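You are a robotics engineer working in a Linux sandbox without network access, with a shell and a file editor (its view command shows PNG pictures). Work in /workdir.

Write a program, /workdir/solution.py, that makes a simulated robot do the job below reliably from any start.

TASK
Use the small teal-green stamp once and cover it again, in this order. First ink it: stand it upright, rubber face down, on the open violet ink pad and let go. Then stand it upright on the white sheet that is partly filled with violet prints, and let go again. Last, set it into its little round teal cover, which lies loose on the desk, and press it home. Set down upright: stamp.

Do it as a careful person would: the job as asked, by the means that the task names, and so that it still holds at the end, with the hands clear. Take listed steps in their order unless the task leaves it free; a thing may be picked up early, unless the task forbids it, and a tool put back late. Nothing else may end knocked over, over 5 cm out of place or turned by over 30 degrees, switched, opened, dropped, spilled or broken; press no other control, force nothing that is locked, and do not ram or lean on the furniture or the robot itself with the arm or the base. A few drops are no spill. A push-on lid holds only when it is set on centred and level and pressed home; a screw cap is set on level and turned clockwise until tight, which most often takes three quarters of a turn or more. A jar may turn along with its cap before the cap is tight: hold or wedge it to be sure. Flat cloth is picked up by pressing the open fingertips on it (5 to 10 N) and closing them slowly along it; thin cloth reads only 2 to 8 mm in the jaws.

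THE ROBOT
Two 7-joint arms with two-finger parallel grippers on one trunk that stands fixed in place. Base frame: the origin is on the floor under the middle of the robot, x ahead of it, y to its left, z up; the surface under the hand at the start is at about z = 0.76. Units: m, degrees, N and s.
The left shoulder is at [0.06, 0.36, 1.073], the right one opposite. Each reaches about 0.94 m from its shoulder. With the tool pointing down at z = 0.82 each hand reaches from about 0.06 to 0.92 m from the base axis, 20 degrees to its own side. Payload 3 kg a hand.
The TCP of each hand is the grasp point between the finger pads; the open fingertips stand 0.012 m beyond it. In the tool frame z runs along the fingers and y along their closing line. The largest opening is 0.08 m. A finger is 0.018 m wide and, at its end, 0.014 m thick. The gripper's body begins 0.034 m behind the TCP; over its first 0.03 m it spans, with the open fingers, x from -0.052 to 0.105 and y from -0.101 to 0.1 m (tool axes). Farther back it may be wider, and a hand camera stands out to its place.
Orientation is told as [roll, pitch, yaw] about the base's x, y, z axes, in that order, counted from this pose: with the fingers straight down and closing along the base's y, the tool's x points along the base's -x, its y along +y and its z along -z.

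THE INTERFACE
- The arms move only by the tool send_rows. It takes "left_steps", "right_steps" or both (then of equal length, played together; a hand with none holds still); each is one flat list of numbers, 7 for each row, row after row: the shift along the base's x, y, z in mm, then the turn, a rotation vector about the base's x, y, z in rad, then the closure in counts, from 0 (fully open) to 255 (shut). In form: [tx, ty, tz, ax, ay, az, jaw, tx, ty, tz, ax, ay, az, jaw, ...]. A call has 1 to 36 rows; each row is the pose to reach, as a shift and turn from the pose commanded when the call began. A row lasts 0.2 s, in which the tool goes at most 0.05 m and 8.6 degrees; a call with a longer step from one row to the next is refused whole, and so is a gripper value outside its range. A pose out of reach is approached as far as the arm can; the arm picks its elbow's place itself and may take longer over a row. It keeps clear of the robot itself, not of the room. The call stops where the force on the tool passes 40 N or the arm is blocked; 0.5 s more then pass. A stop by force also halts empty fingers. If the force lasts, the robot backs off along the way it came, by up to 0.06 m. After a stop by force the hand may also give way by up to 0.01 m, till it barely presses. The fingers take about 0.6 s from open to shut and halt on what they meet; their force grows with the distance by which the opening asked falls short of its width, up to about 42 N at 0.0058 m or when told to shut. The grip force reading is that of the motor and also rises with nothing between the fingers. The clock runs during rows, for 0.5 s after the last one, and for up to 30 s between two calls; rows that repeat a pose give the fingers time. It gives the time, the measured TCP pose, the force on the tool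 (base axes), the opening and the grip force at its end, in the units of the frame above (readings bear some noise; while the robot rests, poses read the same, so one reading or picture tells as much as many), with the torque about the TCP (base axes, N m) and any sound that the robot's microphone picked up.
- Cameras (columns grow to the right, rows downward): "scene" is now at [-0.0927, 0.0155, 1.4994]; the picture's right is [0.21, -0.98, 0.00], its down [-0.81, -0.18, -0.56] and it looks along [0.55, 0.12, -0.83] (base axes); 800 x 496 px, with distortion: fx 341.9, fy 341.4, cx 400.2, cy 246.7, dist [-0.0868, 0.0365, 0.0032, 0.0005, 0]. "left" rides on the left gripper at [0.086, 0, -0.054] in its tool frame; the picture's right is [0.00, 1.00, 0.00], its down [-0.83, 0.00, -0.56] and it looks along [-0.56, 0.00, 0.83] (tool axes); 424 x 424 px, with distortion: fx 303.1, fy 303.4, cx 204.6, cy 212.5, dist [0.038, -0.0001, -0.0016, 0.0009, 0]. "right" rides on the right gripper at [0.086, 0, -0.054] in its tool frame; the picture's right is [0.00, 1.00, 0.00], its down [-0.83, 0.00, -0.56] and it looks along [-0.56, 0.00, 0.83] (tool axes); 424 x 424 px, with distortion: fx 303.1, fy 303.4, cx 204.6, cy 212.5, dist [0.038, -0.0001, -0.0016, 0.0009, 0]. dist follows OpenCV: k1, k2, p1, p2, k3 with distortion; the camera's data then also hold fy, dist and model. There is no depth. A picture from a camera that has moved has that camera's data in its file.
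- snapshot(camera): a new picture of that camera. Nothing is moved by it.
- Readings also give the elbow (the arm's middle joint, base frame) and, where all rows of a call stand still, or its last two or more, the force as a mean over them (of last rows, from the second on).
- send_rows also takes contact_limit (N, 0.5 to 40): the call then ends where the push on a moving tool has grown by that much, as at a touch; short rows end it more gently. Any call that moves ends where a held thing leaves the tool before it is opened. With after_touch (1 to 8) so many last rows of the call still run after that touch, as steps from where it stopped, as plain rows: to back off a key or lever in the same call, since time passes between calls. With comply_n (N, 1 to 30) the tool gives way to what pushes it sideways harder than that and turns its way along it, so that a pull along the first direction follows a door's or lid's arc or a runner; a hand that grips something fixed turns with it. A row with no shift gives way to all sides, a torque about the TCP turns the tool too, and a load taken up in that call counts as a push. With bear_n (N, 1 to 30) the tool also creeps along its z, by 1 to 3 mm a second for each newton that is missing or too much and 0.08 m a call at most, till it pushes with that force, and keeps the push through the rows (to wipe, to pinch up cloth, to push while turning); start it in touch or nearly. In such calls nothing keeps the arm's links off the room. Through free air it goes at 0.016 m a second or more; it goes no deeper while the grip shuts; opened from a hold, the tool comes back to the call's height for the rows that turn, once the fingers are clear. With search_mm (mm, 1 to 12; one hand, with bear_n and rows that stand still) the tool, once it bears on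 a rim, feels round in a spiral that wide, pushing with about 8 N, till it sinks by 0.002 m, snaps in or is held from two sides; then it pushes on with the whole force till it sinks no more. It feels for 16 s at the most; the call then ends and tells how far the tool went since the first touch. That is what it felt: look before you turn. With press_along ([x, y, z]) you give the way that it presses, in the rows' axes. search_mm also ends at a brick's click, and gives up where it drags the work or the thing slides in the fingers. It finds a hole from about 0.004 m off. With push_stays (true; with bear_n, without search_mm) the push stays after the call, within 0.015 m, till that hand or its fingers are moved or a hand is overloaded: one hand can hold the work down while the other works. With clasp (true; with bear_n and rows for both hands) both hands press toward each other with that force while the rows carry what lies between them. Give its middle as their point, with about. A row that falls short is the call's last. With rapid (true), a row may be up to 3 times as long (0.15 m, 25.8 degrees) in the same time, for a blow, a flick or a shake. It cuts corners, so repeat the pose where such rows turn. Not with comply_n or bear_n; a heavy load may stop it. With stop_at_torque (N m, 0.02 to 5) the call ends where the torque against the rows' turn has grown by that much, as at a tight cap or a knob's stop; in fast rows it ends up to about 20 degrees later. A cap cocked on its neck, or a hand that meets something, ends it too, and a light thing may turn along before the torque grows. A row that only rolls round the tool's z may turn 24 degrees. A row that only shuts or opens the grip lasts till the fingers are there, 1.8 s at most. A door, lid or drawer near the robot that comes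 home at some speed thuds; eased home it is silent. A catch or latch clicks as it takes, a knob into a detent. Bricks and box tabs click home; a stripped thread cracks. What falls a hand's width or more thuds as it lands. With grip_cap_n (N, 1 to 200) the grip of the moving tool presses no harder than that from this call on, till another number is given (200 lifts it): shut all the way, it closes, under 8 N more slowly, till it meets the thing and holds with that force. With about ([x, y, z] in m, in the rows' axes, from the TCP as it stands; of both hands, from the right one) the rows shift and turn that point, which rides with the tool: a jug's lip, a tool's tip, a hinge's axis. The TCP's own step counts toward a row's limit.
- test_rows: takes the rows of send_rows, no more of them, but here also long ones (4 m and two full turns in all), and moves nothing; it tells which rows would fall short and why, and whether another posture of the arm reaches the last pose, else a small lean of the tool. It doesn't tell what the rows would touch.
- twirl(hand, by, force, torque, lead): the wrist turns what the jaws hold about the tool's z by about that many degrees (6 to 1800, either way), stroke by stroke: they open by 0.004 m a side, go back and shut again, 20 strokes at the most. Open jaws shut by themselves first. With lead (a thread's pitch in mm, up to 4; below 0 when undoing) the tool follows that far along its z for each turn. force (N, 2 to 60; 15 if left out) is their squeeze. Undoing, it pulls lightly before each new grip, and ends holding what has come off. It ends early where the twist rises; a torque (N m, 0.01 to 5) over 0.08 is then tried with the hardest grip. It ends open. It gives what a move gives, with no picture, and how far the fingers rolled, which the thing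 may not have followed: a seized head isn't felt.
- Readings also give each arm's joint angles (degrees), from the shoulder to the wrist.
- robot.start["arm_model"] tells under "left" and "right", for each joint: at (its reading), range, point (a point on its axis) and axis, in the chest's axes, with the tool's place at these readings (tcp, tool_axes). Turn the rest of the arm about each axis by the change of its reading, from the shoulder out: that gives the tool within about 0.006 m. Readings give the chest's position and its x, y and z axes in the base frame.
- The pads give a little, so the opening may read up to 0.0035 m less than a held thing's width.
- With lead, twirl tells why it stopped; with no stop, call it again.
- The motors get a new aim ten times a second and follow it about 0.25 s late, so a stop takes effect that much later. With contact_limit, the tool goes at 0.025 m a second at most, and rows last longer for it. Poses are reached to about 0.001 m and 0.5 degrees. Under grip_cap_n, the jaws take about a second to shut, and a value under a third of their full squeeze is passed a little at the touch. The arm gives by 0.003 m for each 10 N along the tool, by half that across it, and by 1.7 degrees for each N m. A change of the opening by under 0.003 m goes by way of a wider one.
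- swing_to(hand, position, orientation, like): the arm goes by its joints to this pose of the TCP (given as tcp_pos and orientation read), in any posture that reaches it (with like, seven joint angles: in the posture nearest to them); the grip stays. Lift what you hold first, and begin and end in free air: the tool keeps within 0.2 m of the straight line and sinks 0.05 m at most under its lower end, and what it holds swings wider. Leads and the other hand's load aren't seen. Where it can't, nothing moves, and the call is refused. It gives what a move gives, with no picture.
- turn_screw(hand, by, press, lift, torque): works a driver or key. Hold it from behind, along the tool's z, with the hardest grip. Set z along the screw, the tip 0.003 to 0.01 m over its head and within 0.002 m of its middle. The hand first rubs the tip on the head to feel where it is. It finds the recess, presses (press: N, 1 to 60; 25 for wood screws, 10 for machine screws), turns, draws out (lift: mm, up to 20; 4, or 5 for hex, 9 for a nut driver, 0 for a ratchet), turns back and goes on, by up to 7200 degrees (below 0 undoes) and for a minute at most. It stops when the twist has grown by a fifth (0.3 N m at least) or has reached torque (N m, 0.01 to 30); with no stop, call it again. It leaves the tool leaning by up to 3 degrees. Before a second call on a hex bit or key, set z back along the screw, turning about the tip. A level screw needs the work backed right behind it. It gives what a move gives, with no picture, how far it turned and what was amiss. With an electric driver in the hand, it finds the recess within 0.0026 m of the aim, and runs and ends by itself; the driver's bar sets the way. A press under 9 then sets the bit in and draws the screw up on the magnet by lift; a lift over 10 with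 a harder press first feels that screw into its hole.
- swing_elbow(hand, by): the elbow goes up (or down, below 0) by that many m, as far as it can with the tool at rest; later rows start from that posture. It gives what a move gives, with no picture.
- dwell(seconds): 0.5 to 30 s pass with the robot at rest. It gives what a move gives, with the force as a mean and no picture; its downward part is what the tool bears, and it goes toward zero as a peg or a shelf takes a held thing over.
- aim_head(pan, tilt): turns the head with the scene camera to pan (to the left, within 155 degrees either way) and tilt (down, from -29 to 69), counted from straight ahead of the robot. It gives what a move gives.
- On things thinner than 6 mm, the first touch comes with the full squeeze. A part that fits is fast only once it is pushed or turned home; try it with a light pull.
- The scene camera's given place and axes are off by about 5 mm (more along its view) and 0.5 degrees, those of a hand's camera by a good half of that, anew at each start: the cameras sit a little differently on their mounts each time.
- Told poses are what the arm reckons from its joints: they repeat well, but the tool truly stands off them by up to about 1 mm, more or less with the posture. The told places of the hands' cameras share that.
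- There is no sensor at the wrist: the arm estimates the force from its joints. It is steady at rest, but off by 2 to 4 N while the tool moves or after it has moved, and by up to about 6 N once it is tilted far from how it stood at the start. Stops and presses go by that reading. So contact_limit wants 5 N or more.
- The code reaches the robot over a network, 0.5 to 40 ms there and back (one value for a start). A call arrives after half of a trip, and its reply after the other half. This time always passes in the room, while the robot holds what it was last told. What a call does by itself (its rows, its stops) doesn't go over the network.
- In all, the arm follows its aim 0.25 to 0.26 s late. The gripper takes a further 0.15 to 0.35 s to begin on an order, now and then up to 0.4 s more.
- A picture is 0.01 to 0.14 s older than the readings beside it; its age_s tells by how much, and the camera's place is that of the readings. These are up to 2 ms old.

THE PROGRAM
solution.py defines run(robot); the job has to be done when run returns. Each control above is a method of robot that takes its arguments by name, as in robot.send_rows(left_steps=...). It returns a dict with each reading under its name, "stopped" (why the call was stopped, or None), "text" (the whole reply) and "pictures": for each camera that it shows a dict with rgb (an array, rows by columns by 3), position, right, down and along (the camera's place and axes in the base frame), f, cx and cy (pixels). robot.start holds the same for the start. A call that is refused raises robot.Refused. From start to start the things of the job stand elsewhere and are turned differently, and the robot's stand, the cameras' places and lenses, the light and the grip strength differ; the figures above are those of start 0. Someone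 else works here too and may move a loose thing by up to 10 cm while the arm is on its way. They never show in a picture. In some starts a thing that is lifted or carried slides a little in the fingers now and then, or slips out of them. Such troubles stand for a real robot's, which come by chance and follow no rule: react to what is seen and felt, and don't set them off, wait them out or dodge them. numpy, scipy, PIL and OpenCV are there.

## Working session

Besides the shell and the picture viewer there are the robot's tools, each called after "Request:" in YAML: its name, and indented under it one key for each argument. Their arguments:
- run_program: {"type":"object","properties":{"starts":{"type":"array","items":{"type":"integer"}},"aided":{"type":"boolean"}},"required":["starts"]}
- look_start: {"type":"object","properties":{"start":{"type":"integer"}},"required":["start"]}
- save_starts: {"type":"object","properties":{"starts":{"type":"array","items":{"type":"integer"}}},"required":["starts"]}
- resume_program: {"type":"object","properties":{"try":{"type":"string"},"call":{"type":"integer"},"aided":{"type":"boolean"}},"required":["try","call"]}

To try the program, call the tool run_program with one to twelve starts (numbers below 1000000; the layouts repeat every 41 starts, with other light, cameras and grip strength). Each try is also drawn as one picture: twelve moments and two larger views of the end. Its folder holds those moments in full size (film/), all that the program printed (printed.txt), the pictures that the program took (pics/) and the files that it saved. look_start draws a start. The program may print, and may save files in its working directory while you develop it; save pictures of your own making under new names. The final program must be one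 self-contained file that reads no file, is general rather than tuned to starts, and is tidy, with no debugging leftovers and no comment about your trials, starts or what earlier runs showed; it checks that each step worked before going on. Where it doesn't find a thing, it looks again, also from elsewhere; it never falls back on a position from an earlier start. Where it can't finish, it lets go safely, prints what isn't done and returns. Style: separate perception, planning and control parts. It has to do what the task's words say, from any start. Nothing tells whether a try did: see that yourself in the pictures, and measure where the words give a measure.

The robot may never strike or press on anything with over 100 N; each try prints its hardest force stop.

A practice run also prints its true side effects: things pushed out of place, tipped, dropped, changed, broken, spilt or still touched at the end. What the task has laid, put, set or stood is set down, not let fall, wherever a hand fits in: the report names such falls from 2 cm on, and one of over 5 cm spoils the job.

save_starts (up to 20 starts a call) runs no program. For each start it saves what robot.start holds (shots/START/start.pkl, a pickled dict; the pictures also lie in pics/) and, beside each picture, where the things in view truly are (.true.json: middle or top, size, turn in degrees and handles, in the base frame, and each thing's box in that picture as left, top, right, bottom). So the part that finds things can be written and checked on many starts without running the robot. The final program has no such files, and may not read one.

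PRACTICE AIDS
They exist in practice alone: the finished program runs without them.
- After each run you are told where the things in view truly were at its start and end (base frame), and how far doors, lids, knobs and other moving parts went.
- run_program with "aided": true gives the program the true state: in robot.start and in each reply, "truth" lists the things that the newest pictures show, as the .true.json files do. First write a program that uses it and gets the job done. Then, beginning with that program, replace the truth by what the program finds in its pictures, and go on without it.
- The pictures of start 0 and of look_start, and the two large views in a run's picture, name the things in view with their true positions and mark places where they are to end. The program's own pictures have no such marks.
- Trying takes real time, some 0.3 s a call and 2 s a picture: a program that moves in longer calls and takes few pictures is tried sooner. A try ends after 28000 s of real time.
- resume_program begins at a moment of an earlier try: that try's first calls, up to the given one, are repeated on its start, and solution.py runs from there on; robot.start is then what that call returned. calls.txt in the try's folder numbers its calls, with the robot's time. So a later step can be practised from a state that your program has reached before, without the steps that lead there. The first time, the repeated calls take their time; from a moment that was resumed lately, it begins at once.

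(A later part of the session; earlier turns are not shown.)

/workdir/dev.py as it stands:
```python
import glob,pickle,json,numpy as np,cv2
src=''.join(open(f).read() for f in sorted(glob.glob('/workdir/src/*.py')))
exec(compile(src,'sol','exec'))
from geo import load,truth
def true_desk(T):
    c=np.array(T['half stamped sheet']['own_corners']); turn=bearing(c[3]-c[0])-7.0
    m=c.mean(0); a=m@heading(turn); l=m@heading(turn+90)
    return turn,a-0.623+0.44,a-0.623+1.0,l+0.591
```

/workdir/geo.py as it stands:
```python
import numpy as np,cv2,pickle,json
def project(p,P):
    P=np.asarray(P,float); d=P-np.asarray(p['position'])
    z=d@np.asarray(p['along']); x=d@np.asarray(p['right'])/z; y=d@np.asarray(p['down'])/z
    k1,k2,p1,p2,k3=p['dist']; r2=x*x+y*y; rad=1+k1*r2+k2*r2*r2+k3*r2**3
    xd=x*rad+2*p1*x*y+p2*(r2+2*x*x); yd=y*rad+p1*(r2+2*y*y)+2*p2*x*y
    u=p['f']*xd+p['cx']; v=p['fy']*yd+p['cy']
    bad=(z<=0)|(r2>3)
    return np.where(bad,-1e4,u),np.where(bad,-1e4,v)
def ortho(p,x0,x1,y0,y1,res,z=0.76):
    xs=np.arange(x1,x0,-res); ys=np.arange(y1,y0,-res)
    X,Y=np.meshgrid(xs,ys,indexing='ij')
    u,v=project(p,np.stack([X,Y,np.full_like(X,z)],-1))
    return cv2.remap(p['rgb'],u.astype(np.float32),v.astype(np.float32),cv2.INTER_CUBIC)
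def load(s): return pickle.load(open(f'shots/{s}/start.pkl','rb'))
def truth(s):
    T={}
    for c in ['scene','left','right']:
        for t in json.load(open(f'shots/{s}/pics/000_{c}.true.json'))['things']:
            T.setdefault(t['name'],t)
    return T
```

View /workdir/v/a.png

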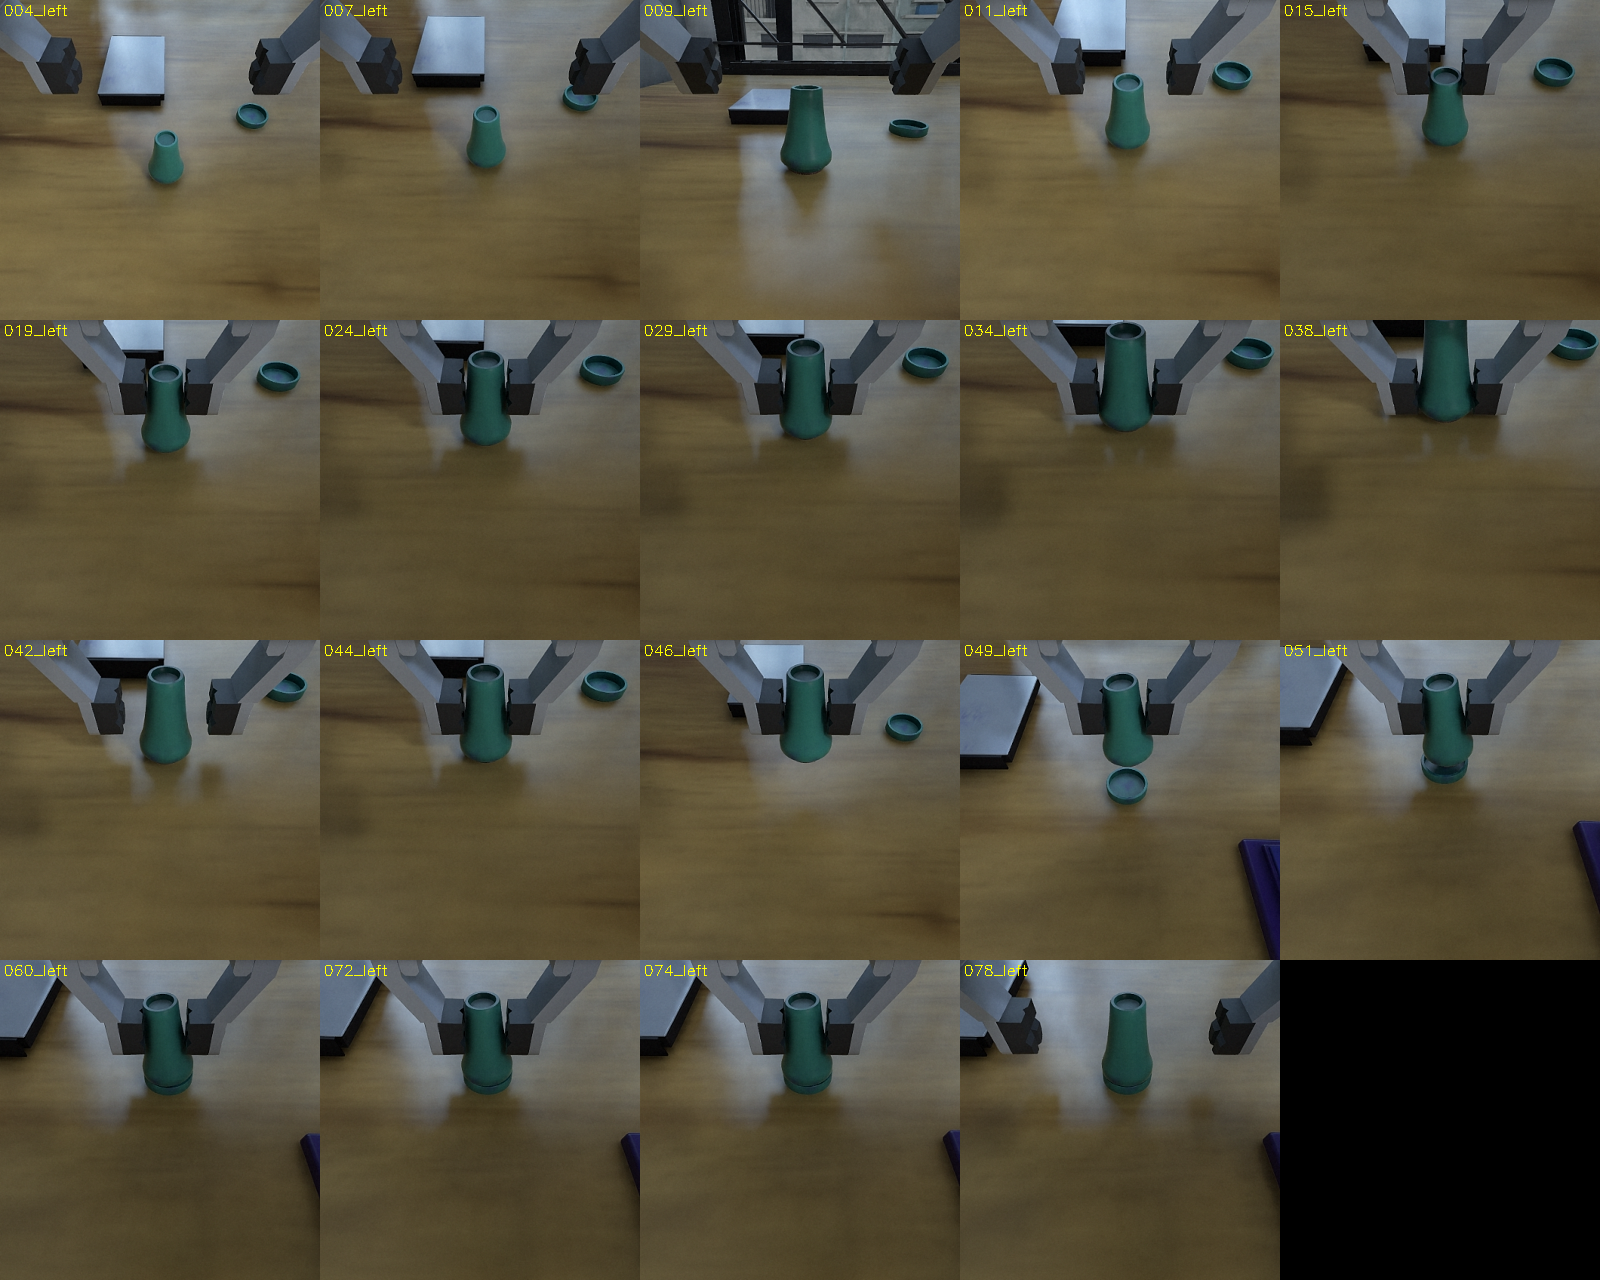

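```bash
cd /workdir && python3 - <<'E'
from dev import *
d=load(0)
print(d['arm_model']['left']['range'],d['arm_model']['right']['range'])
print(d['text'])
print({k:(v if k!='rgb' else v.shape) for k,v in d['pictures']['left'].items()})
E
cat runs/009_start2/printed.txt | head -30; cat runs/005_start1/printed.txt | tail -42 | cut -c1-260
```

```text
[[-164.0, 164.0], [-99.0, 99.0], [-164.0, 164.0], [6.0, 174.0], [-164.0, 164.0], [-33.0, 179.0], [-209.0, 119.0]] [[-164.0, 164.0], [-99.0, 99.0], [-164.0, 164.0], [6.0, 174.0], [-164.0, 164.0], [-33.0, 179.0], [-209.0, 119.0]]
time: 0.0
left_tcp_pos: [0.4236, 0.237, 1.0708]
left_orientation: [0.0, 0.0, 0.0]
left_ft_force: [0.0, 0.0, 0.0]
left_torque: [0.0, 0.0, 0.0]
left_opening: 0.0799
left_gripper_force: 0.0
left_joint angles: [8.6, -29.4, 9.4, 147.6, 5.2, 61.5, 14.3]
left_elbow: [-0.0252, 0.3591, 1.388]
right_tcp_pos: [0.6225, -0.2324, 1.0293]
right_orientation: [0.0, 0.0, 0.0]
right_ft_force: [0.0, 0.0, 0.0]
right_torque: [0.0, 0.0, 0.0]
right_opening: 0.0799
right_gripper_force: 0.0
right_joint angles: [8.3, 7.3, 4.6, 115.7, -0.7, 57.1, 13.3]
right_elbow: [0.1788, -0.3362, 1.376]
chest position: [-0.0001, 0.0001, 1.0729]
chest axes: [[1.0, -0.0002, 0.0], [0.0002, 1.0, 0.0], [0.0, 0.0, 1.0]]
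head pan, tilt: [12.3, 56.1]
{'position': array([0.3373, 0.2359, 1.1254]), 'right': array([ 7.e-04,  1.e+00, -2.e-04]), 'down': array([ 8.255e-01, -4.000e-04,  5.644e-01]), 'along': array([ 5.644e-01, -6.000e-04, -8.255e-01]), 'f': 303.1, 'cx': 204.6, 'cy': 212.5, 'fy': 303.4, 'dist': array([ 0.038 , -0.0001, -0.0016,  0.0009,  0.    ]), 'model': 'radial', 'age_s': 0.038, 'rgb': (424, 424, 3)}
go t6.00 err [ 0.  -0.1 -0.6] ori [ 0.1  0.1 -0.1] w [-1.  -0.4  0.2]
   dwell t7.10 err [-0.4  0.2  0.2] ori [ 0.  0. -0.] w [-1.1 -0.3 -0. ]
   dwell t8.20 err [-0.4  0.2  0.2] ori [ 0.  0. -0.]
   dwell t9.20 err [-0.4  0.2  0.2] ori [ 0.  0. -0.]
   dwell t10.30 err [-0.4  0.2  0.2] ori [ 0.  0. -0.] w [-1.1 -0.3 -0. ]
   sleep t10.30 err [-0.4  0.2  0.2] ori [ 0.  0. -0.] w [-1.  -0.3 -0. ]
   still t14.10 err [-0.4  0.2  0.2] ori [ 0.  0. -0.]
   still t14.80 err [-0.4  0.2  0.2] ori [ 0.  0. -0.]
  down t16.40 err [-0.4 -0.4 -0.3] ori [ 0.   0.  -0.1] w [-0.9  0.   0.1]
  slow t18.10 err [-0.3 -0.2  0.5] ori [ 0.   0.  -0.1]
   x+1 t18.90 err [-0.2 -0.1  0.3] ori [ 0.   0.  -0.1]
   x+1 t19.60 err [-0.3 -0.   0.3] ori [ 0.   0.  -0.1]
go t22.30 err [-0.3  0.   0.3] ori [ 0.1 -0.3 -0.2] w [-1.  -0.1 -0.6]
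   dwell t23.30 err [-0.3  0.1 -0.1] ori [-0.  -0.3  0. ] w [-1.  -0.2  0. ]
   dwell t24.40 err [-0.3  0.1 -0.1] ori [-0.  -0.3  0. ]
   dwell t25.40 err [-0.3  0.1 -0.1] ori [-0.  -0.3  0. ]
   dwell t26.50 err [-0.3  0.1 -0.1] ori [-0.  -0.3  0. ] w [-1.  -0.2  0. ]
   sleep t26.50 err [-0.3  0.1 -0.1] ori [-0.  -0.3  0. ] w [-1.  -0.2  0. ]
   still t30.30 err [-0.2  0.1 -0.1] ori [-0.  -0.3  0. ]
   still t31.00 err [-0.3  0.1 -0.1] ori [-0.  -0.3  0. ]
  down t32.60 err [-0.1  0.1  0.1] ori [-0.  -0.3  0. ] w [-1.  -0.1  0.1]
  slow t34.30 err [-0.2 -0.2  0.1] ori [-0.  -0.3  0. ]
   x+1 t35.10 err [-0.3  0.3 -0.1] ori [-0.  -0.3  0. ]
   x+1 t35.80 err [-0.1  0.4 -0.2] ori [-0.  -0.3  0. ]
go t41.20 err [-0.4  0.2  0.1] ori [-0.  -0.1 -0.1] w [-0.9  0.5 -0.1]
   dwell t42.20 err [-0.1 -0.2 -0.1] ori [-0.1 -0.1  0. ] w [-0.9 -0.1 -0. ]
   dwell t43.30 err [-0.1 -0.3  0. ] ori [-0.1 -0.1  0. ]
   dwell t44.30 err [-0.1 -0.3 -0.1] ori [-0.1 -0.1  0. ]
   dwell t45.40 err [-0.1 -0.2 -0.1] ori [-0.1 -0.1  0. ] w [-0.9 -0.2 -0. ]
   sleep t45.40 err [-0.1 -0.2 -0.1] ori [-0.1 -0.1  0. ] w [-0.9 -0.1 -0. ]
lift t 38.9 [0.6301, 0.1689, 0.8198] [0.0, 0.4, -0.2] F [0.5, 1.1, -0.7] T [-0.04, 0.11, -0.17] open 0.0198 20.7 stop None []
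([0.63, 0.169, 0.813], 1, [0.793, 0.833])
over t 40.9 [0.685, 0.0948, 0.8201] [-0.1, -0.2, -0.1] F [0.6, 1.0, -1.3] T [-0.1, 0.04, -0.23] open 0.0187 21.3 stop None []
([0.685, 0.095, 0.81], 6, [0.788, 0.831])
over t 42.0 [0.6851, 0.0933, 0.8001] [0.0, -0.3, 0.3] F [-1.1, -0.9, -0.1] T [0.11, -0.01, -0.11] open 0.0187 20.8 stop None []
([0.685, 0.094, 0.79], 6, [0.768, 0.811])
press 0.799 t 43.1 [0.6851, 0.0933, 0.7992] [0.0, -0.2, 0.4] F [-0.2, -0.4, -0.6] T [0.0, -0.09, -0.14] open 0.0187 20.3 stop None []
([0.685, 0.094, 0.788], 6, [0.767, 0.81]) ([0.685, 0.094, 0.763], 0, [0.76, 0.766])
press 0.798 t 44.2 [0.685, 0.0935, 0.7981] [0.0, -0.2, 0.4] F [0.7, 0.5, -0.3] T [-0.13, 0.05, -0.12] open 0.0187 20.5 stop None []
([0.685, 0.094, 0.787], 6, [0.766, 0.809]) ([0.685, 0.094, 0.763], 0, [0.76, 0.766])
press 0.797 t 45.4 [0.6852, 0.0935, 0.797] [0.0, -0.2, 0.4] F [1.2, 0.9, -0.1] T [-0.19, 0.16, 0.04] open 0.0187 20.5 stop None []
([0.685, 0.094, 0.786], 6, [0.765, 0.808]) ([0.685, 0.094, 0.763], 0, [0.76, 0.766])
press 0.796 t 46.5 [0.6853, 0.0936, 0.7961] [0.0, -0.2, 0.4] F [1.2, 0.2, 0.5] T [0.04, 0.19, -0.02] open 0.0187 20.8 stop None []
([0.685, 0.094, 0.785], 6, [0.764, 0.807]) ([0.685, 0.094, 0.763], 0, [0.76, 0.766])
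press 0.795 t 47.6 [0.685, 0.0934, 0.7952] [0.0, -0.2, 0.4] F [0.6, 0.1, -0.1] T [0.02, 0.05, -0.08] open 0.0187 20.6 stop None []
([0.685, 0.094, 0.784], 6, [0.763, 0.806]) ([0.685, 0.092, 0.763], 0, [0.76, 0.766])
press 0.794 t 48.7 [0.6852, 0.0935, 0.7944] [0.0, -0.2, 0.4] F [0.6, 0.1, -0.7] T [0.05, 0.12, -0.12] open 0.0187 20.7 stop None []
([0.685, 0.094, 0.783], 6, [0.762, 0.805]) ([0.685, 0.092, 0.763], 0, [0.76, 0.766])
press 0.793 t 49.8 [0.6851, 0.0934, 0.7931] [0.0, -0.2, 0.4] F [0.9, 0.3, -0.6] T [-0.05, 0.1, -0.12] open 0.0187 20.8 stop None []
([0.685, 0.094, 0.783], 6, [0.761, 0.804]) ([0.685, 0.092, 0.763], 0, [0.76, 0.766])
press 0.792 t 50.9 [0.6852, 0.0934, 0.7929] [0.0, -0.3, 0.4] F [0.4, 0.2, 1.0] T [0.02, 0.02, -0.24] open 0.0187 20.3 stop None []
([0.685, 0.094, 0.782], 6, [0.761, 0.804]) ([0.686, 0.092, 0.763], 0, [0.76, 0.766])
press 0.791 t 52.0 [0.6854, 0.0933, 0.7927] [0.0, -0.3, 0.4] F [0.2, 0.2, 3.0] T [0.02, 0.07, -0.22] open 0.0187 20.8 stop None []
([0.686, 0.094, 0.782], 6, [0.76, 0.804]) ([0.686, 0.092, 0.763], 0, [0.76, 0.766])
press 0.790 t 53.1 [0.6852, 0.0933, 0.7927] [0.0, -0.4, 0.4] F [0.8, 0.6, 4.6] T [-0.1, 0.0, -0.19] open 0.0187 20.6 stop None []
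([0.685, 0.094, 0.782], 6, [0.76, 0.804]) ([0.686, 0.092, 0.763], 0, [0.76, 0.766])
press 0.789 t 54.2 [0.6853, 0.0934, 0.7925] [0.1, -0.3, 0.4] F [-2.3, 1.2, 7.3] T [0.08, -0.07, -0.08] open 0.0185 20.3 stop None ['heard: snap']
([0.686, 0.094, 0.782], 5, [0.761, 0.803]) ([0.686, 0.092, 0.763], 0, [0.76, 0.766])
press 0.788 t 55.4 [0.6854, 0.0935, 0.7925] [0.1, -0.3, 0.4] F [-2.3, 1.4, 7.2] T [0.04, -0.04, -0.12] open 0.0185 20.4 stop None []
([0.686, 0.094, 0.782], 5, [0.761, 0.803]) ([0.686, 0.092, 0.763], 0, [0.76, 0.766])
press 0.787 t 56.5 [0.6853, 0.0934, 0.7924] [0.0, -0.5, 0.4] F [-1.5, 1.5, 7.9] T [-0.04, -0.05, -0.05] open 0.0185 20.2 stop None []
([0.686, 0.094, 0.782], 5, [0.761, 0.803]) ([0.686, 0.092, 0.763], 0, [0.76, 0.766])
press 0.786 t 57.6 [0.6853, 0.0933, 0.7923] [0.0, -0.5, 0.4] F [-2.4, 1.8, 9.9] T [-0.04, -0.04, -0.07] open 0.0185 20.4 stop None []
([0.686, 0.093, 0.782], 4, [0.761, 0.803]) ([0.686, 0.092, 0.763], 0, [0.76, 0.766])
press 0.785 t 58.7 [0.6854, 0.0932, 0.7923] [0.0, -0.5, 0.4] F [-3.4, 2.1, 12.0] T [0.0, -0.01, -0.07] open 0.0185 20.6 stop None []
([0.686, 0.093, 0.782], 4, [0.761, 0.803]) ([0.686, 0.092, 0.763], 0, [0.76, 0.766])
press 0.784 t 59.8 [0.6854, 0.0931, 0.7922] [0.0, -0.5, 0.4] F [-4.0, 2.7, 14.4] T [0.03, 0.06, -0.07] open 0.0185 20.5 stop None []
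([0.686, 0.093, 0.782], 4, [0.761, 0.803]) ([0.686, 0.092, 0.763], 0, [0.76, 0.766])
pull t 60.5 [0.6846, 0.0946, 0.7926] [0.2, 0.4, -0.1] F [1.3, -1.3, 0.8] T [0.1, 0.05, -0.18] open 0.0185 20.4 stop None []
([0.685, 0.095, 0.782], 3, [0.761, 0.803]) ([0.684, 0.094, 0.763], 1, [0.76, 0.767])
down t 61.2 [0.6856, 0.0939, 0.7924] [-0.2, 0.0, 0.0] F [-1.6, 1.6, 7.8] T [0.14, 0.0, -0.12] open 0.0185 20.2 stop None []
up t 64.5 [0.6846, 0.0936, 0.896] [-0.1, 0.1, 0.0] F [0.5, -0.6, -1.1] T [0.19, 0.08, -0.24] open 0.0801 0.1 stop None []
```

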